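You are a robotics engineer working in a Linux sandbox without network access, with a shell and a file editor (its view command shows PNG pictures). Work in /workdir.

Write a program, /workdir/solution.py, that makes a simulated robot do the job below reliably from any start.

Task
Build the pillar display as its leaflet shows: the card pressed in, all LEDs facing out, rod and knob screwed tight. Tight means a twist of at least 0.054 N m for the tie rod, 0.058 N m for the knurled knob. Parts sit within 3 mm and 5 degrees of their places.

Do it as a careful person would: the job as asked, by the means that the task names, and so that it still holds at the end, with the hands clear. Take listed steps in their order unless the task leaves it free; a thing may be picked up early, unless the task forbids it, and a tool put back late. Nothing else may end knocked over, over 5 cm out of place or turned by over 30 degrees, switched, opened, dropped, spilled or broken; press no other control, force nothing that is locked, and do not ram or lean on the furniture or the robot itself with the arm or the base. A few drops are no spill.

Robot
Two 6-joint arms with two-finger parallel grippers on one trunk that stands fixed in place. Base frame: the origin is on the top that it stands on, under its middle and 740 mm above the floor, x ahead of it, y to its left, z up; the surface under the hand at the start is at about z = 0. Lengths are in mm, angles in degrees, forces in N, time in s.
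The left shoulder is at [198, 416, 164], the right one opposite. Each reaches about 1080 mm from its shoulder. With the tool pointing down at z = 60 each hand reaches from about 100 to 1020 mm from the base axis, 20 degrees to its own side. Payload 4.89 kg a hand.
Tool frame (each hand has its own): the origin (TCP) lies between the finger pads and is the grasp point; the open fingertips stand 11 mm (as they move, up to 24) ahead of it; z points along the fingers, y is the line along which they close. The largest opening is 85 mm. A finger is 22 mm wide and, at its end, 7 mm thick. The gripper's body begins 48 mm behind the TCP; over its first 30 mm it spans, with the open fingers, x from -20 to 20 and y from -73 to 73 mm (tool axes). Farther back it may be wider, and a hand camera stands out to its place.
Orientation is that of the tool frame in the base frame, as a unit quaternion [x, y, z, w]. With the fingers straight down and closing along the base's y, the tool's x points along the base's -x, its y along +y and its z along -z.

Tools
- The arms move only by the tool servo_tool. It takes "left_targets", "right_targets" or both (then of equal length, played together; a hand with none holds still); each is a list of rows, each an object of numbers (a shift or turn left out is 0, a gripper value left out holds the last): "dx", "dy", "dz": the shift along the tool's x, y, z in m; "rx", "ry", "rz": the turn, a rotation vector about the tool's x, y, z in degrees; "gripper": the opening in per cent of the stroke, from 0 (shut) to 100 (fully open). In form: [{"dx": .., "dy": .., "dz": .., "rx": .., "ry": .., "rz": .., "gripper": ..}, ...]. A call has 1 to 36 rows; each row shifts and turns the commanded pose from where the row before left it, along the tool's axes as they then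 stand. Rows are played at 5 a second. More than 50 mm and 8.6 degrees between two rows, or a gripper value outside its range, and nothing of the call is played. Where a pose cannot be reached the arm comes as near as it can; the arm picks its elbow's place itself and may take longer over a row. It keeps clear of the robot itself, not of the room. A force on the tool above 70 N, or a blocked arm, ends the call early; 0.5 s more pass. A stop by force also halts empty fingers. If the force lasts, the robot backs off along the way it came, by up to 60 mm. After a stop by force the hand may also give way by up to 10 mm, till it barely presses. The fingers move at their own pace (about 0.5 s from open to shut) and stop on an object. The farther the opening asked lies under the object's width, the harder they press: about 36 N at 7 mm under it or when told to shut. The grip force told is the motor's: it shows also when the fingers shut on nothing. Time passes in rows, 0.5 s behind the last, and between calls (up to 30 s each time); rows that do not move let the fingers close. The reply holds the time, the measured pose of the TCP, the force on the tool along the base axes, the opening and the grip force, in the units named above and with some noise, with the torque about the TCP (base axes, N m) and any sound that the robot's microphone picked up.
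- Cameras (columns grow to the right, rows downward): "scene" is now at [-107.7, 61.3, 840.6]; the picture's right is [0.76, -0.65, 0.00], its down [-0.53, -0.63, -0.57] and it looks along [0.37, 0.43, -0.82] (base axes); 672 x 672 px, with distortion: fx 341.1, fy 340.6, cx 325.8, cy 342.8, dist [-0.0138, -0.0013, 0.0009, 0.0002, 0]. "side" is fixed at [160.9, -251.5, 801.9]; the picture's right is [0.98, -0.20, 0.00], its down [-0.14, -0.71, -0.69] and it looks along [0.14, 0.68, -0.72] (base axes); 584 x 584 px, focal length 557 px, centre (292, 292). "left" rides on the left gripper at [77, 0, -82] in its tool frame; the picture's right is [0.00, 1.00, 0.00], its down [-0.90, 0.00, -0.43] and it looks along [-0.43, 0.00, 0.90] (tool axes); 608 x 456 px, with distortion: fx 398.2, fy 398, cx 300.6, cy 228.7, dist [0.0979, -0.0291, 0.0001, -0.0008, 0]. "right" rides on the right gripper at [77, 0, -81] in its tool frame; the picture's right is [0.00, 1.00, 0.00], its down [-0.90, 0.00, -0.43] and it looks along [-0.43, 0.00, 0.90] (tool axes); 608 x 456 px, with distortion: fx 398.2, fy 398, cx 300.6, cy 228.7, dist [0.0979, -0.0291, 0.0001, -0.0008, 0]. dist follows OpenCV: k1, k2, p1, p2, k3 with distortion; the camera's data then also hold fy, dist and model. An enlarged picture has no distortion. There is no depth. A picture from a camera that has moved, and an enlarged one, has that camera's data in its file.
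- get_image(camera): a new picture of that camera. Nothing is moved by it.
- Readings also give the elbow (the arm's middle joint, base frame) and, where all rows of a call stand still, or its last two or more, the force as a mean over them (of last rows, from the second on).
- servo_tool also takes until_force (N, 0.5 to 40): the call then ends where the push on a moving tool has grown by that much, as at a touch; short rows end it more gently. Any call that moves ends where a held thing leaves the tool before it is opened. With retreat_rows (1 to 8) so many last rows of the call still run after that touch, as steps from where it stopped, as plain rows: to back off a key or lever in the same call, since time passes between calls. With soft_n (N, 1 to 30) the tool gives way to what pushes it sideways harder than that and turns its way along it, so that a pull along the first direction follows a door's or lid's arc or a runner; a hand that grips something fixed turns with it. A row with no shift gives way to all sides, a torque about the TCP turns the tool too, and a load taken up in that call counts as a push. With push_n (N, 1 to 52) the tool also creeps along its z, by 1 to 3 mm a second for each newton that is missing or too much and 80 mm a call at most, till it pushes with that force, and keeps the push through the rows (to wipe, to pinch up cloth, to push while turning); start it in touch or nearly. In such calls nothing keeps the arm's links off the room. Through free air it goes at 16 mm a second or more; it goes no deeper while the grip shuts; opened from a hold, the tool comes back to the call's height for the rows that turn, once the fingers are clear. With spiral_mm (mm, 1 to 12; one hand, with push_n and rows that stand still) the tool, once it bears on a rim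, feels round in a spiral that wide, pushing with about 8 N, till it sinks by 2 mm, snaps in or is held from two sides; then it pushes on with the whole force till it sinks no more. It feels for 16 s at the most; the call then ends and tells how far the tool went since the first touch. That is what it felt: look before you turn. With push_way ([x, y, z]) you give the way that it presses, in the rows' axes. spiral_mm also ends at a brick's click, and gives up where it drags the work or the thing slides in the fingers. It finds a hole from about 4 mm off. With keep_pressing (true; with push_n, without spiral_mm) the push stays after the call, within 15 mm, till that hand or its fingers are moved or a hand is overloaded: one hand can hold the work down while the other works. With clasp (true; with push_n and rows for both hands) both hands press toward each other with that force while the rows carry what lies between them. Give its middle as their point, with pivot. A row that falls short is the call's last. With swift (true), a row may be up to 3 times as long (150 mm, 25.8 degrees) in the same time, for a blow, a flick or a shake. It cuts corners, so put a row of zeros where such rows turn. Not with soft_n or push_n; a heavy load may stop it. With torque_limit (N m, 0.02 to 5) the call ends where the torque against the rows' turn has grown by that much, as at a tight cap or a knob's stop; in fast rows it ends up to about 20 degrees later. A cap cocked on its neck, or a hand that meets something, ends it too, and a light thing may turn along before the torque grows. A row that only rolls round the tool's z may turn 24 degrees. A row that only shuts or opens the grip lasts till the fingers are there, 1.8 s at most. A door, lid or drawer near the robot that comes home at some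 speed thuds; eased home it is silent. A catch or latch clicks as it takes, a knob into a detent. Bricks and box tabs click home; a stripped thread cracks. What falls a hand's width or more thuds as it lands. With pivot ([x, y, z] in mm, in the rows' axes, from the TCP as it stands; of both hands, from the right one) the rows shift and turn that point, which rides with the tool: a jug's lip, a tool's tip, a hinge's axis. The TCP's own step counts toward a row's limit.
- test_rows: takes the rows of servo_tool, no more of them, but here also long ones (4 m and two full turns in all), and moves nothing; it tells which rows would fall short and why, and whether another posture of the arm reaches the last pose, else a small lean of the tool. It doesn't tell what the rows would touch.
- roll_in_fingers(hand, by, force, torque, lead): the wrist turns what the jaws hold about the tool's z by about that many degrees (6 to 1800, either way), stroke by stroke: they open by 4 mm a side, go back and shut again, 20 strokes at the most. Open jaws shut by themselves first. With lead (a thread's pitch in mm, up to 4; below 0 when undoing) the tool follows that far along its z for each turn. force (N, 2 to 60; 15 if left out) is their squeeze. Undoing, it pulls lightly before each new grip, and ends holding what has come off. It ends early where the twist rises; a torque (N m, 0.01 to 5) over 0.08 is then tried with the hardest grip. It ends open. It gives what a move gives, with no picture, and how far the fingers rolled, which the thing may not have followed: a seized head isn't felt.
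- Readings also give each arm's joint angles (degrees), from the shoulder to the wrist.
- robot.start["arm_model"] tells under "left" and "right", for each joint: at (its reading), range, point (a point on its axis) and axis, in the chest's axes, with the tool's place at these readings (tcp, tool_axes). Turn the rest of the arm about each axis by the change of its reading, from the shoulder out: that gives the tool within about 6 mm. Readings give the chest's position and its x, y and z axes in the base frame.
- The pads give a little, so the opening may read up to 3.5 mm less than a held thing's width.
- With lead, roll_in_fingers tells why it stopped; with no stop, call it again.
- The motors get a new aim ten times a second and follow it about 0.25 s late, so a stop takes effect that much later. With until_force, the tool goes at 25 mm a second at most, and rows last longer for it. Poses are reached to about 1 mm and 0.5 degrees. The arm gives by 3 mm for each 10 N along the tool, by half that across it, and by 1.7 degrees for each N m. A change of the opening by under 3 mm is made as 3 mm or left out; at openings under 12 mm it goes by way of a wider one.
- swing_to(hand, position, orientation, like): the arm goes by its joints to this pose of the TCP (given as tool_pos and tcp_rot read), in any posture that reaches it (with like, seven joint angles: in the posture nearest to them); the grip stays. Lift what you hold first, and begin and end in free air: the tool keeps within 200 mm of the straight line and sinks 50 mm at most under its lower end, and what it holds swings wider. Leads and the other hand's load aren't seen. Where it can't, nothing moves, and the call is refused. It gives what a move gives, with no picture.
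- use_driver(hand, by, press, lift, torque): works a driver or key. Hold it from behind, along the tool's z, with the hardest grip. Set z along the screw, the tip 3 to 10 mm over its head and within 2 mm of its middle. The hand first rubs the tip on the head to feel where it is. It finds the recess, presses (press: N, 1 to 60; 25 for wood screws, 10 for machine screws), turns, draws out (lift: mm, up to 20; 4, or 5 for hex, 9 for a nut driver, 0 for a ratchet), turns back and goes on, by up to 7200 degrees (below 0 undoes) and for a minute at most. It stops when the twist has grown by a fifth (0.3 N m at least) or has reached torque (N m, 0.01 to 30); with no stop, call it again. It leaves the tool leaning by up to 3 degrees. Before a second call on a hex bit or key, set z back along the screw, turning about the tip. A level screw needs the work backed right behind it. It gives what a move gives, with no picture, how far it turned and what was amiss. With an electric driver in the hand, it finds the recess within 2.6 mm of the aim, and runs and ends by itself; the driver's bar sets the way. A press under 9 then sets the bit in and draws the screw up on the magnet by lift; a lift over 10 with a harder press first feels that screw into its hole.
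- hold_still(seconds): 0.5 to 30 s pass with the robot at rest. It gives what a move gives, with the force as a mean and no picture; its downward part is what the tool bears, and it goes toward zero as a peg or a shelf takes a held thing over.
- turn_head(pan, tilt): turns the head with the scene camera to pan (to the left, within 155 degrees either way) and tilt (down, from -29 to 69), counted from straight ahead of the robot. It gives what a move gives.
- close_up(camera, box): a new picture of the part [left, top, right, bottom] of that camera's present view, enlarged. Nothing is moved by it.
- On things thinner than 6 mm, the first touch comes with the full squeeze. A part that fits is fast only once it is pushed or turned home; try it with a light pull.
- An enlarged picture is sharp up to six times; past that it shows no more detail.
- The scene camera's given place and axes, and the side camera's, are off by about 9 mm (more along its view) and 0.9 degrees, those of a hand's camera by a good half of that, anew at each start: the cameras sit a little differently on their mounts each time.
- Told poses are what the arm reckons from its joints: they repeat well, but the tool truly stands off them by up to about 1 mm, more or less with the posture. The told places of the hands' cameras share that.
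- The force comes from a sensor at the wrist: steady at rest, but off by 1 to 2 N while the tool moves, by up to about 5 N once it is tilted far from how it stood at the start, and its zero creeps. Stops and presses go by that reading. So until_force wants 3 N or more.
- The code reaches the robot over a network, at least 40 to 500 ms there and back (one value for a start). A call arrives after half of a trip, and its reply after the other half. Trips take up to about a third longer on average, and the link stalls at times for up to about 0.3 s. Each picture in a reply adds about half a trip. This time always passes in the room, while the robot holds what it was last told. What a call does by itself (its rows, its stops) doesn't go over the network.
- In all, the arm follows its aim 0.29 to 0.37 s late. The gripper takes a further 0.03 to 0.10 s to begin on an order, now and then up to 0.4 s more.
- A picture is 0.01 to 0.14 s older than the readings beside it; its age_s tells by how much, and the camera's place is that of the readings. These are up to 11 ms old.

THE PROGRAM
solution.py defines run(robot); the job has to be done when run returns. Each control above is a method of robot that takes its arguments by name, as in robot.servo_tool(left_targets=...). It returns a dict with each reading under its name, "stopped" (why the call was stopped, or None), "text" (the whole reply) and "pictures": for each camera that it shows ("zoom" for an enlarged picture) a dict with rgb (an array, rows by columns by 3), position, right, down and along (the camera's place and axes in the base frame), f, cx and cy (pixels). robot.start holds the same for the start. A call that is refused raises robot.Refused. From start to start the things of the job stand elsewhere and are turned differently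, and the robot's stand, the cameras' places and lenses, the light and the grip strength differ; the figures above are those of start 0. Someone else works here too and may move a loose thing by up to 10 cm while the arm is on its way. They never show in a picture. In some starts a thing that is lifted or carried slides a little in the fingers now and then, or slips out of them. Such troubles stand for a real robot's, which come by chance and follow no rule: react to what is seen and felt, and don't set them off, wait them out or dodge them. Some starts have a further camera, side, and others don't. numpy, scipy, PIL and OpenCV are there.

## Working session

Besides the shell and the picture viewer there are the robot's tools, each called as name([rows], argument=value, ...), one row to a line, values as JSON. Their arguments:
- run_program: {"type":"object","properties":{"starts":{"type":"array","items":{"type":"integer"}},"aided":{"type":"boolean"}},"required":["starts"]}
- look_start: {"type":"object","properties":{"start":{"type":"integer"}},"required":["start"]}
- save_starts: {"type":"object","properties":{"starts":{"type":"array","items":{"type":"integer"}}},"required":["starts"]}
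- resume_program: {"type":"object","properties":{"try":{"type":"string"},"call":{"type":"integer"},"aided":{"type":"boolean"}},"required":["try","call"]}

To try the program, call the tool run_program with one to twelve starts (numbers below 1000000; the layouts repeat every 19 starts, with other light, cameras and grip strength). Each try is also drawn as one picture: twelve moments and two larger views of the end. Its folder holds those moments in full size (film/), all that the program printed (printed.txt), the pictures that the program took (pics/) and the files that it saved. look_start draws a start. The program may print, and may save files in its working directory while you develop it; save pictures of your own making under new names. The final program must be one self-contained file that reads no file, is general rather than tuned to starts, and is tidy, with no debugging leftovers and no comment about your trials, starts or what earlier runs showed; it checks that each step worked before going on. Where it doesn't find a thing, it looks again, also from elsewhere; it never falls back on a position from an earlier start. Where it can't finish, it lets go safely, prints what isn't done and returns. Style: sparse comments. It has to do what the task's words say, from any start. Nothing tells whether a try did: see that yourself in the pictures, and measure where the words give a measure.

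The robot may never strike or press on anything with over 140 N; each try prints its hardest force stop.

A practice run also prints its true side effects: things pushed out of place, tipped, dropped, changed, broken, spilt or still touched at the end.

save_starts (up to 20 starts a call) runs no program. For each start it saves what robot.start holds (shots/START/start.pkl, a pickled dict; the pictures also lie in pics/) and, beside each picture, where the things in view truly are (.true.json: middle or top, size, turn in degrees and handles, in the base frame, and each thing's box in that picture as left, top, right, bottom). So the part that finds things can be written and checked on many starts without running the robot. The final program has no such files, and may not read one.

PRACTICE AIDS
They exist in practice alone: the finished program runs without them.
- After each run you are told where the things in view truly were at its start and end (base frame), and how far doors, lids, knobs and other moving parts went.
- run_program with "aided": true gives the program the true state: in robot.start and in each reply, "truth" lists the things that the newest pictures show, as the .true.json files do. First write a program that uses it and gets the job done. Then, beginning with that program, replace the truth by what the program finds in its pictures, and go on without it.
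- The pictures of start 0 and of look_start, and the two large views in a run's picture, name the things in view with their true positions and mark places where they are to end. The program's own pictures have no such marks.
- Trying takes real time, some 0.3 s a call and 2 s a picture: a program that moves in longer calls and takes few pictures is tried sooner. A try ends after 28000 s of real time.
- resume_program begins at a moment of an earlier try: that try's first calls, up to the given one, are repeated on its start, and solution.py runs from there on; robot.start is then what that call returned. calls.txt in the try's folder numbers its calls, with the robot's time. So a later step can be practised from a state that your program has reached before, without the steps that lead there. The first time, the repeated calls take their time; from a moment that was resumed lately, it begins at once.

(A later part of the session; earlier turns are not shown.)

```bash
cd /workdir && cat runs/039_start64/log.txt | cut -c1-200; echo; cat runs/039_start64/trace.txt | cut -c1-260 | head -60; cat runs/039_start64/errs.txt | head -30
```

```text
66 survey 10 [  740.   500. -1480.] base 1.24 holder 1.24 rack 0.57 cap 1.32 knob 1.19
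77 locate rack [200 150] 0.57 #1
82 locate rack [480 150] 0.57 #2
102 locate rack [ 200 -100] 1.05 #3
102 leaflet [627. -69. -90.]
115 cal cap n=158 s=0.93 [-7.52 -4.01 -0.23 -0.08  0.24  0.1 ] #4
118 cal cap n=126 s=0.88 [-5.14 -5.56  0.84  0.46  0.39  0.06] #5
122 cal cap n=140 s=0.80 [-2.49 -2.48  1.99 -0.25 -0.45 -0.05] #6
126 cal cap n=156 s=0.91 [-1.2   1.59  2.86  0.21 -0.41  0.02] #7
130 cal cap n=164 s=0.90 [-3.44  2.9   3.31  0.25 -0.34  0.05] #8
130 eye right 5 [-1.13 -2.45  0.48  0.3  -0.25  0.12 -5.69 -0.02  0.12 -0.12] 0.18
143 look rack n=82 s=0.88 [ 0.25 -1.5  -1.14  0.    0.    0.12] #9
143 orient rack 0 0.57 0.62
143 orient rack 180 0.49 0.39
152 look holder n=86 s=0.93 [ 2.85  3.65 -1.53  0.    0.   -0.05] #10
152 orient holder 0 0.65 0.62
152 orient holder 180 0.50 0.20
152 leaflet [622. -74. -90.]
152 room [0. 0.] [0. 0.]
152 choose card left 7.5 base [ 0. 17. 36.] 7 22
159 cal base n=191 s=0.83 [-2.16 -3.18 -2.14  0.09 -0.27 -0.05] #11
163 cal base n=193 s=0.96 [ 1.   -2.83 -1.48 -0.1   0.06  0.03] #12
167 cal base n=196 s=0.91 [ 1.08 -0.42 -2.18  0.24  0.27 -0.03] #13
171 cal base n=181 s=0.94 [-1.18  2.05 -1.9  -0.04  0.13  0.02] #14
175 cal base n=207 s=0.91 [-2.64  2.2  -1.87 -0.33  0.27 -0.04] #15
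175 eye left 5 [-3.28  1.9  -1.47 -0.06  0.16  0.22 -1.45 -0.45  0.06 -0.18] 0.15
182 look holder n=93 s=0.90 [-0.73 -2.49  1.56  0.    0.   -0.19] #16
188 pin card 0.00 [ 0.18  1.68 -0.34  0.66 -0.11  0.33] TRUE [-0.3 -1.6 -0.7] tilt 1 n=131 s=0.84 [ 0.13  1.4  -0.35  0.66 -0.11  0.33] #17
195 seize card False 7.3 [-0.07  1.05 -0.29 -0.14  0.09 -0.14] [-0.76 -1.8   2.44]
198 hand card 1 [ 0.13 -0.01 -0.79 -0.    0.08  0.  ] TRUE [0.2 0.  0.2] tilt 0 n=93 s=0.00 [0. 0. 0. 0. 0. 0.] #18
207 look base n=206 s=0.96 [ 0.08  0.2   0.54  0.    0.   -0.01] #19
207 orient base 0 0.96 0.96
207 orient base 90 0.81 0.24
207 orient base 180 0.80 0.24
207 orient base 270 0.81 0.24
207 hand card 1 [ 0.24  0.01 -0.3  -0.   -0.05  0.  ] TRUE [-0.5 -0.  -0.3] tilt 1 n=93 s=0.00 [0. 0. 0. 0. 0. 0.] #20
214 over card [0 0] [-0.32  0.13 10.98 -0.06  0.1   0.04]
217 touch card True [-0.06 -0.12  4.58 -0.06  0.1   0.04] [-0.3  0.9 -1.5] TRUE [ 38.8 -21.8  37.9] tilt 1
217 there base n=114 s=0.93 [ 0.32  0.06 -0.14 -0.05 -0.05  0.  ] #21
219 card 8 4.6 None [-0.6  0.9 -0.9]
222 over card [1.8 0. ] [ 0.44  0.46  7.46  0.28 -0.2  -0.09]
225 touch card True [ 1.63  0.01  5.37 -0.06 -0.08 -0.03] [-0.7  1.  -1.3] TRUE [-2.3  0.2 -0.9] tilt 0
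227 card 8 5.4 None [-0.6  0.8 -1.1]
230 over card [-1.8  0. ] [ 0.32  0.67  8.27 -0.06 -0.08 -0.03]
233 touch card True [-1.44  0.49  5.67 -0.02 -0.07  0.13] [-0.3  1.4 -1.8] TRUE [ 0.8 -0.2 -1.2] tilt 0
234 card 8 5.5 None [ 0.7  1.7 -2.4]
238 over card [-0.9  1.6] [-0.58  0.03  8.47 -0.06 -0.08 -0.03]
240 touch card True [-1.45  1.59  5.48  0.02  0.01 -0.04] [-0.5  1.5 -1.7] TRUE [ 0.7 -1.3 -1. ] tilt 0
242 card 8 5.3 None [-0.2  2.  -1.5]
245 over card [-0.9 -1.6] [-0.58  0.65  9.29  0.14  0.2  -0.16]
248 touch card True [-1.13 -0.53  5.27  0.   -0.15 -0.2 ] [-1.4  1.4 -1.2] TRUE [ 0.5  0.8 -0.8] tilt 0
250 card 8 5.0 None [-0.9  1.5 -1.3]
253 over card [0.9 1.6] [ 0.33 -0.72  8.67 -0.07 -0.06 -0.12]
256 touch card True [ 0.7   0.02  4.38 -0.24 -0.02  0.33] [ 0.9 -1.2 -1.9] TRUE [-1.4  0.1  0.1] tilt 0
257 card 8 4.3 None [-0.6  0.9 -1.3]
262 shield 2.1
265 card 32 3.5 None [-1.   2.5 -1.3]
268 card 40 2.9 None [-0.96 12.18 38.39]
271 over card [ 0.9 -1.6] [ 0.46 -0.93  7.19 -0.2  -0.25 -0.01]
274 touch card True [ 1.24 -2.56  3.89 -0.23  0.07  0.  ] [ 0.1  1.5 -0.8] TRUE [-2.   2.7  0.6] tilt 0
276 card 8 3.9 None [-0.2  1.1 -1.5]
280 shield 2.1
283 card 32 2.9 None [-1.9  3.  -0.6]
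286 card 40 2.1 None [-2.3  3.4 -0.2]
290 over card [3.6 0. ] [-0.23 -1.24  9.59 -0.65  0.44  0.16]
293 touch card True [ 3.31 -1.32  8.28 -0.22  0.23  0.17] [-0.1  1.  -2.2] TRUE [-4.1  1.5 -3.8] tilt 0
294 card 8 7.0 None [-0.2  0.9 -2.2]
298 over card [-3.6  0. ] [-0.19  0.93 11.59  0.24 -0.15  0.17]
301 touch card True [-3.73 -0.39  7.79  0.15 -0.07  0.19] [-0.3  1.4 -1. ] TRUE [ 3.1  0.7 -3.3] tilt 0
302 card 8 7.9 None [-0.5  1.1 -1.1]
306 over card [2.9 2.1] [-0.33  0.35 10.79 -0.22  0.15 -0.33]
308 touch card True [ 3.24  1.79  0.49 -0.22  0.15 -0.33] [-1.   1.2 -1.4] TRUE [-4.  -1.7  4. ] tilt 0
309 card 8 0.5 None [-1.6  1.4 -0.9]
314 shield 2.1
317 card 32 -2.6 None [ 0.89  0.24 26.18]
320 pull 26.16 4.550000000000001
323 card -2.7 [-1.7  1.8 -1.4]

9.3 l 14 {} [382.7 146.2 499.8] 85.3 [-1.4, 0.8, -0.8]   {"left joints allow a turn about the tool's z of": [170.0, -170.0]}
18.0 r 8 {} [ 482.1 -381.9  500.5] 85.3 [0.8, 0.1, -0.3]   {"right joints allow a turn about the tool's z of": [170.0, -170.0]}
25.1 l 8 {} [493.2 222.8 511.4] 85.3 [-1.1, -1.3, 1.2]   {"left joints allow a turn about the tool's z of": [170.0, -170.0]}
31.2 r 6 {} [ 462.  -263.9  511.8] 85.3 [0.2, -0.4, 0.4]   {"right joints allow a turn about the tool's z of": [170.0, -170.0]}
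39.7 l 12 {} [375.3  32.8 511.9] 85.3 [-0.8, 2.1, -2.6]   {"left joints allow a turn about the tool's z of": [170.0, -170.0]}
49.1 r 12 {} [ 411.7 -478.4  511.4] 85.3 [0.4, -0.4, -1.0]   {"right joints allow a turn about the tool's z of": [170.0, -170.0]}
57.2 l 7 {} [380.7 147.6 479.1] 85.3 [0.1, -0.4, 0.5]   {"left joints allow a turn about the tool's z of": [170.0, -170.0]}
65.7 r 9 {} [ 362.2 -355.8  478.2] 85.3 [-0.3, -0.4, 0.3]   {"right joints allow a turn about the tool's z of": [170.0, -170.0]}
71.9 l 9 {} [480.1 286.  397.5] 85.3 [0.3, -0.2, 0.4]   {"left joints allow a turn about the tool's z of": [170.0, -170.0]}
77.3 r 22 {} [187.  128.2 369.6] 85.3 [-0.7, -0.4, 0.2]   {"right joints allow a turn about the tool's z of": [170.0, -170.0]}
82.2 l 9 {} [458.7 163.  369.8] 85.3 [0.8, -0.1, 0.9]   {"left joints allow a turn about the tool's z of": [160.0, -180.0]}
94.9 r 36 {} [ 574.8 -670.9  682.6] 85.3 [1.0, 0.2, -0.2]   {"right joints allow a turn about the tool's z of": [170.0, -170.0]}
98.0 r 11 {} [ 399.3 -959.1  730.8] 85.3 [1.0, -0.9, -0.3]   {"right joints allow a turn about the tool's z of": [170.0, -170.0], 'the right upper arm leant on something, up to 7 N': ''}
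101.6 l 13 {} [187.7 -78.3 370.3] 85.3 [0.9, -0.2, 0.4]   {"left joints allow a turn about the tool's z of": [170.0, -170.0]}
108.5 l 15 {} [451.9 -83.8 729.2] 85.3 [-4.0, 1.6, -3.4]   {"left joints allow a turn about the tool's z of": [170.0, -170.0]}
115.1 r 26 {} [ 275.3 -497.6  170.8] 85.3 [-0.4, -0.2, 0.7]   {"right joints allow a turn about the tool's z of": [110.0, -230.0]}
118.1 r 7 {} [ 248.3 -558.4  325.3] 85.3 [-0.9, -0.3, 0.6]   {"right joints allow a turn about the tool's z of": [160.0, -180.0]}
122.4 r 14 {} [ 261.8 -489.3  165. ] 85.3 [-0.6, -0.3, 1.2]   {"right joints allow a turn about the tool's z of": [60.0, -40.0]}
126.2 r 10 {} [ 237.9 -539.1  331.7] 85.3 [-0.4, 0.1, 0.3]   {"right joints allow a turn about the tool's z of": [260.0, -90.0]}
130.0 r 10 {} [ 256.9 -521.2  212.5] 85.3 [-0.8, 0.3, 0.5]   {"right joints allow a turn about the tool's z of": [280.0, -60.0]}
136.9 r 24 {} [ -94.3 -955.2  518. ] 85.3 [-0.3, -0.2, 0.0]   {"right joints allow a turn about the tool's z of": [170.0, -170.0]}
143.3 l 27 {} [ 252.3 -228.1  259.6] 85.3 [-0.6, 0.3, 0.1]   {"left joints allow a turn about the tool's z of": [200.0, -140.0]}
151.9 l 32 {} [361.5 224.9 226.1] 85.3 [-0.2, 0.4, 0.0]   {"left joints allow a turn about the tool's z of": [60.0, -290.0]}
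158.8 l 18 {} [409.2 -97.5 185.2] 85.3 [-0.4, -0.3, 0.4]   {"left joints allow a turn about the tool's z of": [60.0, -280.0]}
162.6 l 11 {} [ 313.5 -131.6  331.8] 85.3 [-0.7, -0.8, 1.0]   {"left joints allow a turn about the tool's z of": [140.0, -200.0]}
167.1 l 14 {} [417.7 -93.1 175.7] 85.3 [-0.8, -0.1, -0.2]   {"left joints allow a turn about the tool's z of": [170.0, -170.0]}
170.8 l 10 {} [447.2  12.6 331.8] 85.3 [0.1, 0.5, -2.4]   {"left joints allow a turn about the tool's z of": [200.0, -140.0]}
175.4 l 15 {} [421.2 -85.6 184.8] 85.3 [-0.3, 0.3, -0.2]   {"left joints allow a turn about the tool's z of": [280.0, -60.0]}
182.5 l 26 {} [404.1 208.  217.7] 85.3 [1.6, -0.8, -0.8]   {"left joints allow a turn about the tool's z of": [120.0, -230.0]}
184.6 l 1 {} [404.1 208.  217.6] 25.2 [1.3, -0.9, -0.7]   {"left joints allow a turn about the tool's z of": [120.0, -230.0]}
188.5 l 15 {} [379.9 124.4 116.1] 25.2 [0.9, -1.2, 2.0]   {"left joints allow a turn about the tool's z of": [130.0, -210.0]}
191.1 l 5 {} [380.5 125.2  91.4] 25.2 [1.2, -1.4, 2.0]   {"left joints allow a turn about the tool's z of": [130.0, -210.0]}
194.0 l 10 {'until_force': 6.0} [381.2 124.9  62.1] 25.2 [0.9, -1.4, 2.4]   {"left joints allow a turn about the tool's z of": [130.0, -210.0]}
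195.4 l 1 {} [380.4 124.6  62.1] 7.3 [-1.9, -1.8, 2.0]   {"left joints allow a turn about the tool's z of": [130.0, -210.0]}
197.9 l 8 {} [380.8 124.  118. ] 6.8 [1.2, -1.2, 0.9]   {"left joints allow a turn about the tool's z of": [130.0, -210.0]}
207.2 l 36 {} [431.7 -53.7 136.8] 6.8 [-0.8, 0.7, -1.8]   {"left joints allow a turn about the tool's z of": [280.0, -60.0]}
211.4 l 8 {} [401.7 -87.6 131.9] 6.8 [-0.4, 1.7, -2.2]   {"left joints allow a turn about the tool's z of": [290.0, -60.0]}
214.1 l 9 {'until_force': 6.0} [402.  -87.7 105. ] 6.8 [-0.5, 0.7, -1.7]   {"left joints allow a turn about the tool's z of": [290.0, -60.0]}
215.8 l 8 {'until_force': 6} [402.3 -87.5  98.7] 6.8 [-0.5, 0.9, -1.5] stopped in row 4 (left hand): the force on the tool changed by as much as was asked; the commanded pose now li  {"left joints allow a turn about the tool's z of": [290.0, -60.0], 'stopped i
217.2 l 6 {'until_force': 6} [402.3 -87.5  98.6] 6.8 [-0.3, 0.9, -1.5] stopped in row 3 (left hand): the force on the tool changed by as much as was asked; the commanded pose now li  {"left joints allow a turn about the tool's z of": [290.0, -60.0], 'stopped i
219.3 l 7 {'until_force': 8} [402.3 -87.5  98.6] 6.8 [-0.6, 0.9, -0.9] stopped in row 4 (left hand): the force on the tool changed by as much as was asked; the commanded pose now li  {"left joints allow a turn about the tool's z of": [290.0, -60.0], 'stopped i
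220.8 l 3 {} [402.  -88.2 101.8] 6.8 [-0.6, 1.2, -2.6]   {"left joints allow a turn about the tool's z of": [290.0, -60.0]}
222.3 l 3 {'until_force': 6.0} [402.5 -85.5 101.5] 6.8 [-0.5, 1.0, -2.3]   {"left joints allow a turn about the tool's z of": [290.0, -60.0]}
223.8 l 7 {'until_force': 6} [402.7 -86.2  99.4] 6.8 [-0.4, 0.4, -1.4] stopped in row 3 (left hand): the force on the tool changed by as much as was asked; the commanded pose now li  {"left joints allow a turn about the tool's z of": [290.0, -60.0], 'stopped i
225.2 l 6 {'until_force': 6} [402.5 -86.   99.4] 6.8 [-0.7, 1.0, -1.3] stopped in row 3 (left hand): the force on the tool changed by as much as was asked; the commanded pose now li  {"left joints allow a turn about the tool's z of": [290.0, -60.0], 'stopped i
226.9 l 7 {'until_force': 8} [402.5 -86.1  99.4] 6.8 [-0.6, 0.8, -1.1] stopped in row 4 (left hand): the force on the tool changed by as much as was asked; the commanded pose now li  {"left joints allow a turn about the tool's z of": [290.0, -60.0], 'stopped i
228.5 l 3 {} [402.7 -86.1 102.7] 6.8 [-0.9, 0.8, -2.1]   {"left joints allow a turn about the tool's z of": [290.0, -60.0]}
230.0 l 3 {'until_force': 6.0} [401.2 -88.9 102.3] 6.8 [-0.4, 1.4, -2.3]   {"left joints allow a turn about the tool's z of": [290.0, -60.0]}
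231.5 l 7 {'until_force': 6} [401.4 -89.   99.8] 6.8 [-0.4, 1.4, -1.7] stopped in row 3 (left hand): the force on the tool changed by as much as was asked; the commanded pose now li  {"left joints allow a turn about the tool's z of": [290.0, -60.0], 'stopped i
232.9 l 6 {'until_force': 6} [401.4 -88.9  99.7] 6.8 [-0.3, 1.4, -1.8] stopped in row 2 (left hand): the force on the tool changed by as much as was asked; the commanded pose now li  {"left joints allow a turn about the tool's z of": [290.0, -60.0], 'stopped i
234.5 l 7 {'until_force': 8} [401.8 -88.6  99.5] 6.8 [0.7, 1.7, -2.4] stopped in row 4 (left hand): the force on the tool changed by as much as was asked; the commanded pose now li  {"left joints allow a turn about the tool's z of": [290.0, -60.0], 'stopped in
236.0 l 3 {} [401.2 -89.4 102.7] 6.8 [-0.6, 1.0, -2.5]   {"left joints allow a turn about the tool's z of": [290.0, -60.0]}
237.6 l 3 {'until_force': 6.0} [400.3 -88.7 102.5] 6.8 [-0.6, 0.9, -2.5]   {"left joints allow a turn about the tool's z of": [290.0, -60.0]}
239.1 l 7 {'until_force': 6} [400.4 -88.8  99.6] 6.8 [-0.3, 1.6, -1.6] stopped in row 3 (left hand): the force on the tool changed by as much as was asked; the commanded pose now li  {"left joints allow a turn about the tool's z of": [290.0, -60.0], 'stopped i
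240.5 l 6 {'until_force': 6} [400.4 -88.6  99.5] 6.8 [-0.5, 1.5, -1.7] stopped in row 3 (left hand): the force on the tool changed by as much as was asked; the commanded pose now li  {"left joints allow a turn about the tool's z of": [290.0, -60.0], 'stopped i
242.1 l 7 {'until_force': 8} [400.8 -88.3  99.3] 6.8 [-0.2, 2.0, -1.5] stopped in row 4 (left hand): the force on the tool changed by as much as was asked; the commanded pose now li  {"left joints allow a turn about the tool's z of": [290.0, -60.0], 'stopped i
243.6 l 3 {} [401.1 -88.2 102. ] 6.8 [-0.9, 1.6, -2.5]   {"left joints allow a turn about the tool's z of": [290.0, -60.0]}
245.2 l 3 {'until_force': 6.0} [403.  -89.  103.3] 6.8 [-0.8, 1.2, -2.2]   {"left joints allow a turn about the tool's z of": [290.0, -60.0]}
246.6 l 7 {'until_force': 6} [402.7 -88.8  99.5] 7.3 [-1.6, 2.3, -1.0] stopped in row 3 (left hand): the force on the tool changed by as much as was asked; the commanded pose now li  {"left joints allow a turn about the tool's z of": [290.0, -60.0], 'stopped i
248.0 l 6 {'until_force': 6} [402.5 -88.9  99.3] 7.3 [-1.4, 1.4, -1.2] stopped in row 3 (left hand): the force on the tool changed by as much as was asked; the commanded pose now li  {"left joints allow a turn about the tool's z of": [290.0, -60.0], 'stopped i
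('left', 14, [-237.79, 95.846, 249.074, -4.784, -24.692, -21.581], [-0.41, 0.854, -0.874, -0.138, 0.324, -0.076], [-0.377, 299.486, 719.566, -0.432, -0.007, -0.005])
('right', 8, [4.183, -0.032, 201.874, -2.655, -24.799, -12.999], [-0.183, 0.032, -0.174, -0.142, -0.091, 0.06], [-0.23, 299.499, 719.609, -0.438, -0.002, 0.001])
('left', 8, [110.468, 76.58, 11.312, 27.283, -0.407, 9.556], [-0.255, 0.618, -0.324, 0.008, -0.037, 0.218], [-0.377, 419.778, 719.606, -0.261, 0.472, 0.004])
('right', 6, [-20.199, 118.162, 11.102, 27.015, 3.78, 9.315], [-0.029, -0.139, 0.076, 0.093, 0.077, -0.048], [-0.231, 300.102, 720.031, -0.26, 0.473, 0.0])
('left', 12, [-117.878, -189.583, 0.097, -48.509, 19.187, -14.017], [-0.2, 0.015, 0.176, 0.195, -0.182, 0.246], [-0.38, 379.412, 720.555, -0.267, -0.465, 0.007])
('right', 12, [-50.148, -214.326, -0.023, -50.809, 11.909, -14.014], [-0.172, -0.271, -0.324, 0.413, 0.007, 0.093], [-0.237, 299.263, 720.538, -0.263, -0.462, 0.006])
('left', 7, [5.271, 114.662, -32.856, 32.306, 8.322, 2.128], [-0.011, 0.149, 0.179, -0.03, 0.025, -0.141], [-0.38, 419.912, 720.174, 0.087, -0.0, -0.003])
('right', 9, [-49.229, 122.796, -32.706, 30.722, 12.819, 2.011], [-0.391, -0.386, -0.721, -0.018, 0.081, -0.198], [-0.239, 299.853, 719.251, 0.089, -0.0, -0.002])
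('left', 9, [99.292, 138.404, -80.975, -0.942, -4.945, 21.809], [0.1, 0.1, -0.5, 0.115, 0.115, -0.229], [-0.001, 420.706, 639.499, 0.002, 0.002, -0.003])
('right', 22, [-174.941, 483.936, -108.841, -1.246, 2.94, 73.637], [-0.533, -0.206, -0.263, 0.154, 0.166, 0.001], [1.098, 579.361, 609.273, 0.138, 0.011, -0.05])
('left', 9, [-21.624, -123.463, -27.987, 2.056, 7.79, -29.88], [0.294, 0.533, -0.063, -0.186, -0.235, 0.037], [-0.301, 488.651, 609.616, 0.131, 0.029, -0.22])
('right', 47, [211.842, -1088.64, 359.462, -7.029, -79.524, -112.981], [0.085, 1.195, 1.553, -0.088, 0.103, 0.268], [-1.222, 418.744, 861.386, -1.001, 0.003, 0.005])
('left', 13, [-270.961, -241.033, 0.019, 0.073, 0.054, -30.011], [0.167, 0.106, 0.437, 0.096, -0.119, 0.229], [-1.057, 530.371, 609.931, 0.14, 0.001, 0.014])
('left', 15, [264.016, -5.241, 359.252, -50.255, -42.167, 17.692], [0.301, -0.185, -0.047, -0.082, -0.061, -0.147], [-0.697, 419.923, 859.6, -1.002, -0.004, -0.002])
('right', 26, [-125.622, 461.722, -559.122, 81.679, 2.759, -61.32], [1.681, 0.615, 0.209, -0.205, -0.234, -0.129], [-1.182, 252.117, 388.813, 0.425, 0.149, -1.091])
('right', 7, [-26.788, -60.855, 154.412, 6.422, -22.529, 27.281], [0.965, 0.485, 0.235, -0.075, 0.163, -0.155], [-1.452, 289.609, 526.161, 0.574, 0.152, -0.234])
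('right', 14, [13.553, 70.12, -160.734, -13.559, -24.023, 50.894], [0.622, -0.68, 0.598, -0.049, 0.216, -0.048], [-1.253, 214.507, 388.428, 0.366, 0.15, 0.551])
('right', 10, [-23.436, -50.447, 167.299, -3.303, -11.37, 51.124], [-0.028, 0.171, -0.18, 0.119, -0.131, 0.005], [-1.269, 242.071, 561.617, 0.317, 0.002, 1.468])
('right', 10, [18.574, 17.613, -119.039, 6.268, -12.888, 25.205], [0.406, 0.406, -0.287, 0.094, -0.193, 0.038], [-1.258, 245.308, 436.629, 0.376, 0.092, 1.957])
('right', 24, [-350.568, -433.269, 305.299, -7.849, 30.043, -156.334], [-0.347, -0.446, 0.0, -0.141, -0.214, 0.257], [-2.097, 540.212, 759.998, -0.0, 0.004, 0.007])
('left', 27, [-199.091, -144.275, -469.623, 28.347, 40.44, 9.412], [-0.299, -0.154, -0.01, -0.175, 0.214, 0.016], [-1.109, 637.494, 499.3, -0.118, 0.072, 0.582])
('left', 32, [108.62, 452.552, -34.237, -0.009, -0.091, -90.005], [0.371, 0.34, 0.73, 0.214, 0.078, 0.162], [-0.1, 333.651, 465.829, 0.059, -0.124, -1.995])
('left', 18, [48.849, -322.343, -41.002, 9.027, -9.54, -32.664], [-0.889, 0.181, 0.613, -0.013, -0.074, -0.041], [-0.794, 607.246, 426.257, -0.027, 0.084, -1.874])
('left', 11, [-95.782, -33.905, 146.689, 1.886, -24.165, 56.583], [-0.54, -0.068, 0.341, 0.041, 0.115, 0.162], [-1.092, 634.029, 548.185, 0.128, 0.448, -0.527])
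('left', 14, [103.236, 38.849, -156.237, -25.532, 10.362, 50.798], [0.585, -0.397, 0.376, -0.023, 0.255, -0.172], [-0.745, 611.421, 417.698, 0.003, -0.003, -0.004])
('left', 10, [30.448, 105.921, 156.022, -12.33, 24.577, 50.891], [-0.539, -0.499, 0.341, 0.151, -0.012, -0.109], [-0.374, 539.491, 548.316, 0.139, -0.443, 0.499])
('left', 15, [-26.051, -98.258, -146.975, 24.219, -0.02, 56.602], [-0.326, -0.291, 0.213, -0.065, -0.088, -0.119], [-0.7, 595.163, 425.869, -0.028, -0.083, 1.872])
('left', 26, [-17.069, 293.136, 33.144, -24.918, 2.106, -126.156], [-0.259, 0.26, -0.095, 0.161, 0.049, 0.214], [-0.149, 457.043, 442.85, 0.362, -0.101, -0.937])
('left', 15, [-23.859, -83.308, -102.078, 20.37, -13.272, -18.062], [-0.523, -0.11, 0.412, -0.221, -0.062, 0.013], [-0.577, 495.254, 340.84, 0.285, 0.254, -0.709])
('left', 5, [0.85, 0.196, -24.464, 0.117, -0.647, 0.326], [-0.616, 0.527, 0.053, -0.336, -0.171, 0.193], [-0.577, 493.155, 316.519, 0.276, 0.258, -0.698])
```

```bash
cd /workdir && cat src/d_view.py src/e_find.py
```

```text
# ---------------------------------------------------------------- pictures

MOUNT = shift(76.85, 0, -81.6) @ turn(y=-25.4) @ turn(z=90)
HAND_FOCAL, HAND_CENTRE, HAND_SIZE = 398.0, np.array([300.6, 228.7]), np.array([608.0, 456.0])


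class View:
    """An undistorted picture with the pose of its camera, and the boxes and balls of the robot that hide things."""

    def __init__(self, rgb, f, centre, told, arm=None, screens=(), balls=np.zeros((0, 4))):
        self.rgb, self.f, self.centre, self.told = np.asarray(rgb, np.float32), f, np.array(centre), told
        self.arm, self.screens, self.balls, self.tensors = arm, list(screens), balls, {}
        self.smooth = cv2.GaussianBlur(self.rgb, (0, 0), 0.8)

    @property
    def T(self):
        return self.told if self.arm is None else self.told @ self.arm.eye

    def pixels(self, points):
        """The pixels of points given in the camera's frame."""
        return points[..., :2] / np.maximum(points[..., 2:], 1) * self.f + self.centre

    def project(self, points):
        return self.pixels(apply(inv(self.T), points))

    def inside(self, uv, margin=3):
        return ((uv >= margin) & (uv < np.array(self.rgb.shape[1::-1]) - 1 - margin)).all(-1)

    def visible(self, points, screens):
        """Which points are in the picture and not hidden by the boxes."""
        eye, seen = self.T[:3, 3], self.inside(self.project(points), 5)
        rays, centres = (points - eye) / norm(points - eye)[:, None], self.balls[:, :3] - eye
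        along = np.clip(rays @ centres.T, 0, norm(points - eye)[:, None])
        seen &= (norm(rays[:, None] * along[..., None] - centres) > self.balls[:, 3]).all(1)
        for T, boxes in screens + self.screens:
            p, e = apply(inv(T), points), apply(inv(T), eye)
            ray = (e - p) / norm(e - p)[:, None] + 1e-9
            a, b = ((boxes[:, None, 0] + 0.35 - p) / ray), ((boxes[:, None, 1] - 0.35 - p) / ray)
            enter, leave = np.minimum(a, b).max(-1), np.maximum(a, b).min(-1)
            seen &= ~((enter < leave) & (leave > 0) & (enter < norm(e - p))).any(0)
        return seen

    def sample(self, image, uv):
        uv = np.asarray(uv, np.float32)
        grid = uv.reshape(len(uv), -1, 2)
        values = np.concatenate([cv2.remap(image, part[..., 0], part[..., 1], cv2.INTER_LINEAR)
                                 for part in np.array_split(grid, len(grid) // 30000 + 1)])
        return values.reshape(uv.shape[:-1] + image.shape[2:])

    def strength(self, uv, normals, blur):
        """How clearly an edge with these normals shows at the pixels, from 0 to 1."""
        blur = round(4 * blur) / 4
        if blur not in self.tensors:
            image = cv2.GaussianBlur(np.log(self.rgb + 15), (0, 0), blur)
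            gx, gy = (cv2.Sobel(image, cv2.CV_32F, *d) * blur / 4 for d in ((1, 0), (0, 1)))
            self.tensors[blur] = np.stack([(gx * gx).sum(2), 2 * (gx * gy).sum(2), (gy * gy).sum(2)], -1)
        xx, xy, yy = np.moveaxis(self.sample(self.tensors[blur], uv), -1, 0)
        nx, ny = np.moveaxis(normals, -1, 0)
        across = np.sqrt(np.maximum(xx * nx * nx + xy * nx * ny + yy * ny * ny, 0))
        return across / (across + 2 * np.sqrt(np.maximum(xx + yy - across ** 2, 0)) + 0.08)

    def colour(self, points):
        return self.sample(self.smooth, self.project(points)) + 4


def edges_of(thing, eye):
    """A thing's edges in its own frame, with the outlines of its round pieces as seen from eye."""
    edges = list(thing.shape.edges)
    e = apply(inv(thing.T), eye)
    bearing, distance = math.atan2(e[1], e[0]), max(math.hypot(e[0], e[1]), 1e-6)
    for r, foot, top in thing.shape.rounds:
        half = math.acos(min(r / distance, 1))
        for z in (foot, top):
            facing = (e[2] > top) if z == top else (e[2] < foot)
            span = math.pi if facing else half
            angles = bearing + np.linspace(-span, span, 13 if facing else 7)
            rim = np.c_[r * np.cos(angles), r * np.sin(angles), np.full(len(angles), z)]
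            edges += list(np.stack([rim[:-1], rim[1:]], 1)) if span > 0.1 else []
        for a in (bearing - half, bearing + half) if half > 0.1 else ():
            edges.append([(r * math.cos(a), r * math.sin(a), z) for z in (foot, top)])
    return np.array(edges, float).reshape(-1, 2, 3)


class Match:
    """Lays the edges of some things, moved together about a frame, over those in a picture.

    With along, only the edges that run that way are used.
    """

    def __init__(self, view, things, frame, others=(), along=None):
        self.view, self.things, self.frame = view, things, frame
        self.x = np.zeros(6)
        points, tangents, owners = [], [], []
        for k, thing in enumerate(things):
            edges = apply(thing.T, edges_of(thing, view.T[:3, 3]))
            lengths = norm(np.diff(view.project(edges), axis=1)[:, 0])
            for (a, b), length in zip(edges, lengths):
                count = min(int(1.1 * math.sqrt(max(length - 2, 0))), 30)
                points += [a + (b - a) * (i + 0.75) / (count + 0.5) for i in range(count)]
                tangents += [(b - a) / norm(b - a)] * count
                owners += [k] * count
        points, tangents = np.reshape(points, (-1, 3)), np.reshape(tangents, (-1, 3))
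        screens = [(t.T, t.shape.screens) for t in things] + [(t.T, t.shape.boxes + [[-1.5], [1.5]]) for t in others]
        seen = view.visible(points, screens)
        if along is not None:
            seen &= np.abs(tangents @ along) > 0.7
        self.owners = np.array(owners, int)[seen]
        self.points = apply(inv(frame), points[seen])
        self.tangents = tangents[seen] @ frame[:3, :3]
        self.fits = np.zeros(len(self.points), bool)
        self.scale = view.f / np.median(norm(points - view.T[:3, 3])) if len(points) else 1.0

    @property
    def T(self):
        return self.frame @ twist(self.x)

    @property
    def change(self):
        """The motion, in the base frame, that takes the things to where they were seen."""
        return self.T @ inv(self.frame)

    def pixels(self, x, points=None):
        return self.view.project(apply(self.frame @ twist(x), self.points if points is None else points))

    def normals(self):
        t = self.pixels(self.x, self.points + 0.1 * self.tangents) - self.pixels(self.x)
        return t[:, ::-1] * (-1, 1) / np.maximum(norm(t), 1e-9)[:, None]

    def search(self, reach, step=1.2):
        """Tries every twist within reach, on a grid that moves the edges by step at a time."""
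        if len(self.points) < 5:
            return self
        grid, moves, uv = [], [], self.pixels(self.x)
        step = max(step * self.scale, 1.5)
        for axis in np.nonzero(reach)[0]:
            moves.append(self.pixels(self.x + np.eye(6)[axis]) - uv)
            count = min(math.ceil(reach[axis] * np.percentile(norm(moves[-1]), 80) / step), 14)
            grid.append(np.linspace(-reach[axis], reach[axis], 2 * count + 1))
        grid = np.array(list(itertools.product(*grid)))
        pick = slice(None, None, len(uv) // 250 + 1)
        tried = uv[pick] + np.einsum('ga,anj->gnj', grid, np.array(moves)[:, pick])
        score = self.view.strength(tried, self.normals()[pick], step / 2).mean(1)
        score *= 1 - 0.04 * ((grid / np.abs(grid).max(0)) ** 2).sum(1)
        self.x[np.nonzero(reach)[0]] += grid[score.argmax()]
        return self

    def find_edges(self, reach):
        """For each point, the best edge across it within reach (pixels)."""
        uv, n = self.pixels(self.x), self.normals()
        across, along = np.arange(-math.ceil(reach) - 1.5, math.ceil(reach) + 1.6, 0.5), np.arange(-2, 3)
        grid = uv[:, None, None] + n[:, None, None] * across[:, None, None] \
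            + (n[:, ::-1] * (1, -1))[:, None, None] * along[:, None]
        profile = self.view.sample(self.view.smooth, grid).mean(2)
        slope = norm(profile[:, 3:] - profile[:, :-3]) / 1.5
        across = (across[3:] + across[:-3])[1:-1] / 2
        middle = slope[:, 1:-1]
        peaks = (middle >= slope[:, :-2]) & (middle > slope[:, 2:]) & (middle > 1.8)
        score = peaks * middle * np.exp(-0.5 * (across / (0.7 * reach)) ** 2)
        k, rows = score.argmax(1), np.arange(len(uv))
        a, b, c = slope[rows, k], slope[rows, k + 1], slope[rows, k + 2]
        self.targets = uv + n * (across[k] + 0.25 * np.clip((a - c) / (a - 2 * b + c - 1e-9), -1, 1))[:, None]
        self.across, self.found = n, (score.max(1) > 0) & self.view.inside(uv, 4)

    def errors(self, uv):
        return ((uv - self.targets) * self.across).sum(1)

    def refine(self, sigma, reaches=(1.8, 1.0, 0.6)):
        refine([self], sigma, reaches)
        return self

    def support(self, thing=None):
        """The share of the visible edge that the picture bears out."""
        fits = self.fits if thing is None else self.fits[self.owners == self.things.index(thing)]
        return fits.sum() / (len(fits) + 4)


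def refine(matches, sigma, reaches=(1.8, 1.0, 0.6)):
    """Least squares over the twist that the matches share; sigma is how far each of its parts is thought to be off."""
    matches, sigma = [m for m in matches if len(m.points) >= 5], np.array(sigma, float)
    free = np.eye(6)[sigma > 0]
    for reach, least in zip(reaches, np.linspace(3, 1.5, len(reaches))):
        spans = [max(reach * m.scale, least) for m in matches]
        for m, span in zip(matches, spans):
            m.find_edges(span)

        def residuals(v):
            e = np.concatenate([4 * m.errors(m.pixels(v @ free))[m.found] / span for m, span in zip(matches, spans)])
            return np.r_[np.sign(e) * np.sqrt(np.log1p(e ** 2) / 3), v / sigma[sigma > 0]]
        if matches and len(free):
            x = least_squares(residuals, free @ matches[0].x, method='lm').x @ free
            for m in matches:
                m.x = x.copy()
    for m in matches:
        m.fits = m.found & (np.abs(m.errors(m.pixels(m.x))) < max(0.8, 0.3 * m.scale))


# ---------------------------------------------------------------- finding things on the table

CELL = 2.5
SURE = {'base': 0.7, 'holder': 0.6, 'rack': 0.42, 'cap': 0.65, 'knob': 0.75}  # the score of a plain find
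# The height of a thing's top, its half sizes, its colour, and the turns that have to be told apart.
TOPS = {'base': (34, 65, 65, 'dark', (0, 90, 180, 270)), 'holder': (28, 80, 55, 'light', (0, 180)),
        'rack': (28, 50, 105, 'light', (0, 180)), 'cap': (12, 49.5, 49.5, 'red', (0,)), 'knob': (17, 14, 14, 'dark', (0,))}


def ramp(value, low, high):
    return np.clip((value - low) / (high - low), 0, 1)


def colours(view):
    """How far each pixel is the teal mat, or something dark, light or red that stands on it."""
    if not hasattr(view, 'classes'):
        r, g, b = np.log(cv2.GaussianBlur(view.rgb, (0, 0), 0.9) + 4).transpose(2, 0, 1)
        warm, blue = r - g, b - g
        teal = (warm < -0.22) & (np.abs(blue + 0.03) < 0.13)
        warm, blue = (c - (np.median(c[teal]) if teal.mean() > 0.02 else d) for c, d in ((warm, -0.35), (blue, 0)))
        mat = (1 - ramp(warm, 0.1, 0.24)) * (1 - ramp(np.abs(blue), 0.09, 0.18)) * ramp(warm, -0.5, -0.3)
        sums = cv2.resize(np.dstack([mat * g, mat]), None, fx=0.125, fy=0.125, interpolation=cv2.INTER_AREA)
        sums = cv2.resize(cv2.GaussianBlur(sums, (0, 0), 5) + 1e-3 * sums.mean((0, 1)), g.shape[::-1])
        bright = g - sums[..., 0] / (sums[..., 1] + 1e-9)
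        red = ramp(warm, 0.65, 0.95)
        grey = (1 - mat) * (1 - red) * ramp(warm, 0, 0.15)
        view.classes = {'mat': mat, 'red': red, 'dark': grey * ramp(bright, 0, -0.25),
                        'light': grey * ramp(bright, -0.3, -0.05), 'blue': ramp(blue, 0.12, 0.3),
                        'green': ramp(blue, -0.1, -0.25) * ramp(warm, 0.4, 0.25),
                        'brass': ramp(blue, -0.3, -0.5) * ramp(warm, 0.25, 0.4)}
    return view.classes


class Plan:
    """A picture redrawn as seen from above, true for what lies at height z."""

    def __init__(self, view, z, region, cell=CELL):
        xs, ys = (np.arange(low, high, cell) for low, high in region)
        self.points = np.stack(np.broadcast_arrays(xs[None], ys[:, None], float(z)), -1)
        self.view, self.uv, self.cell = view, view.project(self.points), cell
        self.valid = view.inside(self.uv, 1)

    def __getitem__(self, colour):
        return self.view.sample(colours(self.view)[colour].astype(np.float32), self.uv)

    def mean(self, image, hx, hy, yaw, inner, outer):
        """The mean, about each cell, over the band between two distances from a turned rectangle."""
        reach = math.ceil((math.hypot(hx, hy) + outer) / self.cell)
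        x, y = np.meshgrid(*[np.arange(-reach, reach + 1) * self.cell] * 2)
        c, s = math.cos(math.radians(yaw or 0)), math.sin(math.radians(yaw or 0))
        d = np.hypot(x, y) - hx if yaw is None else np.maximum(np.abs(c * x + s * y) - hx, np.abs(c * y - s * x) - hy)
        band = ramp(d - inner, -self.cell / 2, self.cell / 2) * ramp(outer - d, -self.cell / 2, self.cell / 2)
        return cv2.filter2D(image, -1, band / band.sum(), borderType=cv2.BORDER_CONSTANT)

    def peaks(self, scores, yaws, count, apart):
        best, which = np.max(scores, 0), np.argmax(scores, 0)
        for _ in range(count):
            k = np.unravel_index(best.argmax(), best.shape)
            yield float(best[k]), flat(*self.points[k][:2], yaws[which[k]] or 0)
            best = np.where(norm(self.points - self.points[k]) < apart, -1, best)


def detect(view, thing, riders, region):
    """Places at which the picture may show a thing that stands on the table, as (score, pose)."""
    z, hx, hy, colour, _ = TOPS[thing.kind]
    plan = Plan(view, z, region)
    if not plan.valid.any():
        return []
    own, mat, kind = plan[colour], plan['mat'], thing.kind
    filled = (1 - mat) * plan.valid
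    if kind == 'knob':
        yaws = [None]
        scores = [plan.mean(own, hx, hy, None, -20, -2) * plan.mean(mat, hx, hy, None, 7, 16)]
    else:
        yaws = range(0, 90 if hx == hy else 180, 4)
        ring = mat if kind != 'base' else (1 - own) * plan.valid
        scores = [(plan.mean(0.6 * own + 0.4 * filled, hx, hy, a, -20, -1) + plan.mean(ring, hx, hy, a, 1, 10) - 1)
                  * np.sqrt(np.abs(plan.mean(own, hx, hy, a, -200, 0))) for a in yaws]
    found = [(score, *orient(view, thing, riders, T)) for score, T in plan.peaks(scores, yaws, 5, hx) if score > 0.12]
    return [(math.sqrt(score * support) / SURE[kind], T) for score, support, T in found]


def orient(view, thing, riders, T, reach=7.0):
    """Fits a thing near T, turned each way that its outline allows; gives the best (support, pose)."""
    kept, found, turning = thing.local, [], thing.kind != 'knob'
    for a in TOPS[thing.kind][4]:
        thing.local = T @ turn(z=a)
        match = Match(view, [thing] + riders, thing.local).search((reach, reach, 0, 0, 0, 0.6 * reach * turning))
        match.refine((8, 8, 6 * turning, 0, 0, 5 * turning))
        thing.local = level(match.T)
        support = match.support()
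        if thing.kind == 'rack' and riders:
            support = max(support + 0.5 * np.clip(greenness(view, riders), -0.1, 0.1), 0)
            support *= 0.3 + 0.7 * ramp(min(match.support(module) for module in riders), 0.1, 0.35)
        found.append((support * likeness(view, thing, riders), thing.local))
        note('orient', thing.kind, a, f'{match.support():.2f} {found[-1][0]:.2f}') if reach < 5 else 0  # DBG
    thing.local = kept
    return max(found, key=lambda f: f[0])


def level(T):
    return flat(T[0, 3], T[1, 3], yaw_of(T))


def greenness(view, modules):
    """How much greener the modules' top edges are at the back than at the LEDs; below zero if they face the other way."""
    sides = [np.concatenate([apply(m.T, [(x, y, 119.5) for x in range(-20, 21, 4)]) for m in modules]) for y in (3.5, -4)]
    seen = view.visible(sides[0], []) & view.visible(sides[1], [])
    back, front = (np.log(view.colour(points)) @ (-0.5, 1, -0.5) for points in sides)
    return float(np.median((back - front)[seen])) if seen.any() else 0.0


def tint(view, part, screens=()):
    """How far the card shows blue, or the rod brass, where it should be, from 0 to 1; None if it is hidden."""
    sign, points = 1, [(x, 0, z) for x in (-17, 17) for z in range(28, 58, 4)] + [(x, 0, 56) for x in range(-15, 16, 5)]
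    if part.kind == 'rod':
        sign, points = -1, [(0, 0, z) for z in range(30, 120, 6)]
    points = apply(part.T, points)
    points = points[view.visible(points, list(screens))]
    if len(points) > 3:
        return ramp(np.percentile(np.log(view.colour(points)) @ (0, -sign, sign), 70), 0.14, 0.3)


def likeness(view, thing, riders):
    """Whether the marks that tell a thing's kind and its front are where they should be, from 0 to 1."""
    def screens(but=None):
        return [(t.T, t.shape.screens) for t in [thing] + riders if t is not but]

    def seen(things, points):
        points = np.concatenate([apply(t.T, points) for t in things])
        return points[view.visible(points, screens())]
    if thing.kind == 'holder':
        tints = [tint(view, t, screens(t)) for t in riders if t.kind != 'post']
        return 0.4 + 0.6 * np.mean([0.5 if t is None else t for t in tints] or [1])
    if thing.kind == 'base':
        slot = seen([thing], lattice(range(-18, 19, 4), (13.5, 20.5), (42,)))
        top = seen([thing], lattice((-55, -20, 20, 55), (-55, -20, 55), (34,)))
        if min(len(slot), len(top)) < 3:
            return 0.8
        return 0.3 + 0.7 * ramp(np.median(np.log(view.colour(slot))) - np.median(np.log(view.colour(top))), 0.05, 0.3)
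    if thing.kind == 'rack' and riders:
        faces = seen(riders, lattice((-22, 0, 22), (-6.5, 6.5), (40, 60, 80, 100, 112)))
        own = np.maximum(colours(view)['dark'], colours(view)['green']).astype(np.float32)
        return 0.3 + 0.7 * ramp(view.sample(own, view.project(faces)).mean(), 0.15, 0.4) if len(faces) else 0.8
    return 1.0


def table_ends(views):
    """The far, left and right ends of the mat."""
    region = ((-100, 1300), (-1800, 1800))
    plans = [Plan(v, 0, region, 10) for v in views]
    mat = np.max([cv2.erode((p['mat'] > 0.6).astype(np.uint8), np.ones((3, 3))) for p in plans], 0)
    count, labels, stats, _ = cv2.connectedComponentsWithStats(mat)
    large = np.isin(labels, [k for k in range(1, count) if stats[k, cv2.CC_STAT_AREA] > 150])
    x, y = plans[0].points[large][:, :2].T
    return np.percentile(x, 99.7) + 10, np.percentile(y, 99.8) + 10, np.percentile(y, 0.2) - 10


def bare_mat(views, region, cell=5):
    """A plan of the table, with where any of the views shows the mat and where something light."""
    plans = [Plan(v, 0, region, cell) for v in views]
    doubts = [np.ones((1 + 2 * round(25 / cell) * (v.arm is None),) * 2) for v in views]
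    mat = np.max([cv2.erode(p['mat'], doubt) for p, doubt in zip(plans, doubts)], 0)
    return plans[0], mat, np.max([p['light'] for p in plans], 0)


def find_leaflet(views, things, region):
    """The middle of the leaflet's front edge, with x pointing to its back; None if it is not seen."""
    plan, mat, light = bare_mat(views, region)
    for thing in things:
        mat[box_distances(plan.points, thing.T, thing.shape.boxes) < 8] = 1
    paper, yaws, scores = (0.4 + 0.6 * light) * (1 - mat), range(-16, 17, 2), []
    for yaw in yaws:
        def mean(image, x, y, hx, hy):
            offset = apply(turn(z=yaw), (x, y, 0))[:2] / plan.cell
            return cv2.warpAffine(plan.mean(image, hx, hy, yaw, -200, 0), np.c_[np.eye(2), -offset], image.shape[::-1])
        scores.append(mean(paper, 20, 0, 20, 210) + mean(paper, 80, 0, 40, 210) + mean(mat, -15, 0, 15, 210)
                      + 0.25 * (mean(mat, 15, 230, 15, 20) + mean(mat, 15, -230, 15, 20)))
    score, T = next(plan.peaks(scores, yaws, 1, 0))
    return T if score > 1.8 else None
```

```bash
cd /workdir && cat runs/0[23]*/trace.txt | grep -o "\] [^{]*{" | grep -i -o "snap[^{]*\|thud[^{]*\|click[^{]*\|crack[^{]*" | sort | uniq -c | sort -rn | head -20; grep -h " card " runs/03[5-8]*/log.txt | grep -E "^[0-9]+ card" | cut -c1-80 | head -70
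```

```text
     51 thud 
     12 snap 
      1 thud, thud 
183 card 15 0.7 snap [-0.9 -0.7  0.9]
185 card 0.7 [-0.1 -0.3  0.7]
170 card 15 0.4 snap [0.  0.8 0.4]
173 card 0.4 [-0.5  0.7  0.2]
142 card 15 5.7 None [-1.1 -0.2  1.5]
149 card 15 6.0 None [-1.  -0.6  1.1]
155 card 15 6.1 None [-1.6 -0.3  0.6]
162 card 15 6.5 None [-1.3  0.   0.3]
168 card 15 2.0 None [ 1.   3.3 -8.3]
171 card 25 -0.8 snap [-0.9  1.   0.2]
173 card -0.8 [-1.7  0.   0.6]
165 card 15 0.3 snap [-2.   0.  -0.3]
168 card 0.3 [-1.7  0.4  0.7]
184 card 15 2.9 None [ 0.7 -0.4 -2.8]
187 card 25 -1.0 snap [-4.03 -2.8  23.88]
190 card -0.9 [-0.6 -0.2  0.6]
176 card 15 -0.8 None [-0.1 -0.7  1.4]
182 card -0.8 [-0.9 -1.2  1.1]
187 card 15 -0.7 snap [ 0.9 -0.9  0. ]
190 card -0.7 [ 1.  -0.8  0. ]
231 card 15 -1.4 snap [ 2.1 -1.1 -0.9]
234 card -1.4 [ 1.7 -0.1 -0.1]
163 card 15 5.4 None [-0.6 -0.6  0.2]
164 card 25 4.6 None [-0.7 -2.6 -0.8]
154 card 15 -1.0 snap [-1.7 -1.8  1.3]
157 card -1.0 [-0.9 -1.9  1.5]
150 card 15 5.8 None [-0.8 -1.   1.3]
157 card 15 6.5 None [-0.4 -0.6  0.4]
166 card 15 5.8 None [-0.2 -1.6  0.9]
174 card 15 3.3 None [ 0.3 -1.2 -2.4]
176 card 25 -1.8 snap [ 0.2 -0.7 -1.6]
180 card -1.8 [-0.5 -0.8  1.2]
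```

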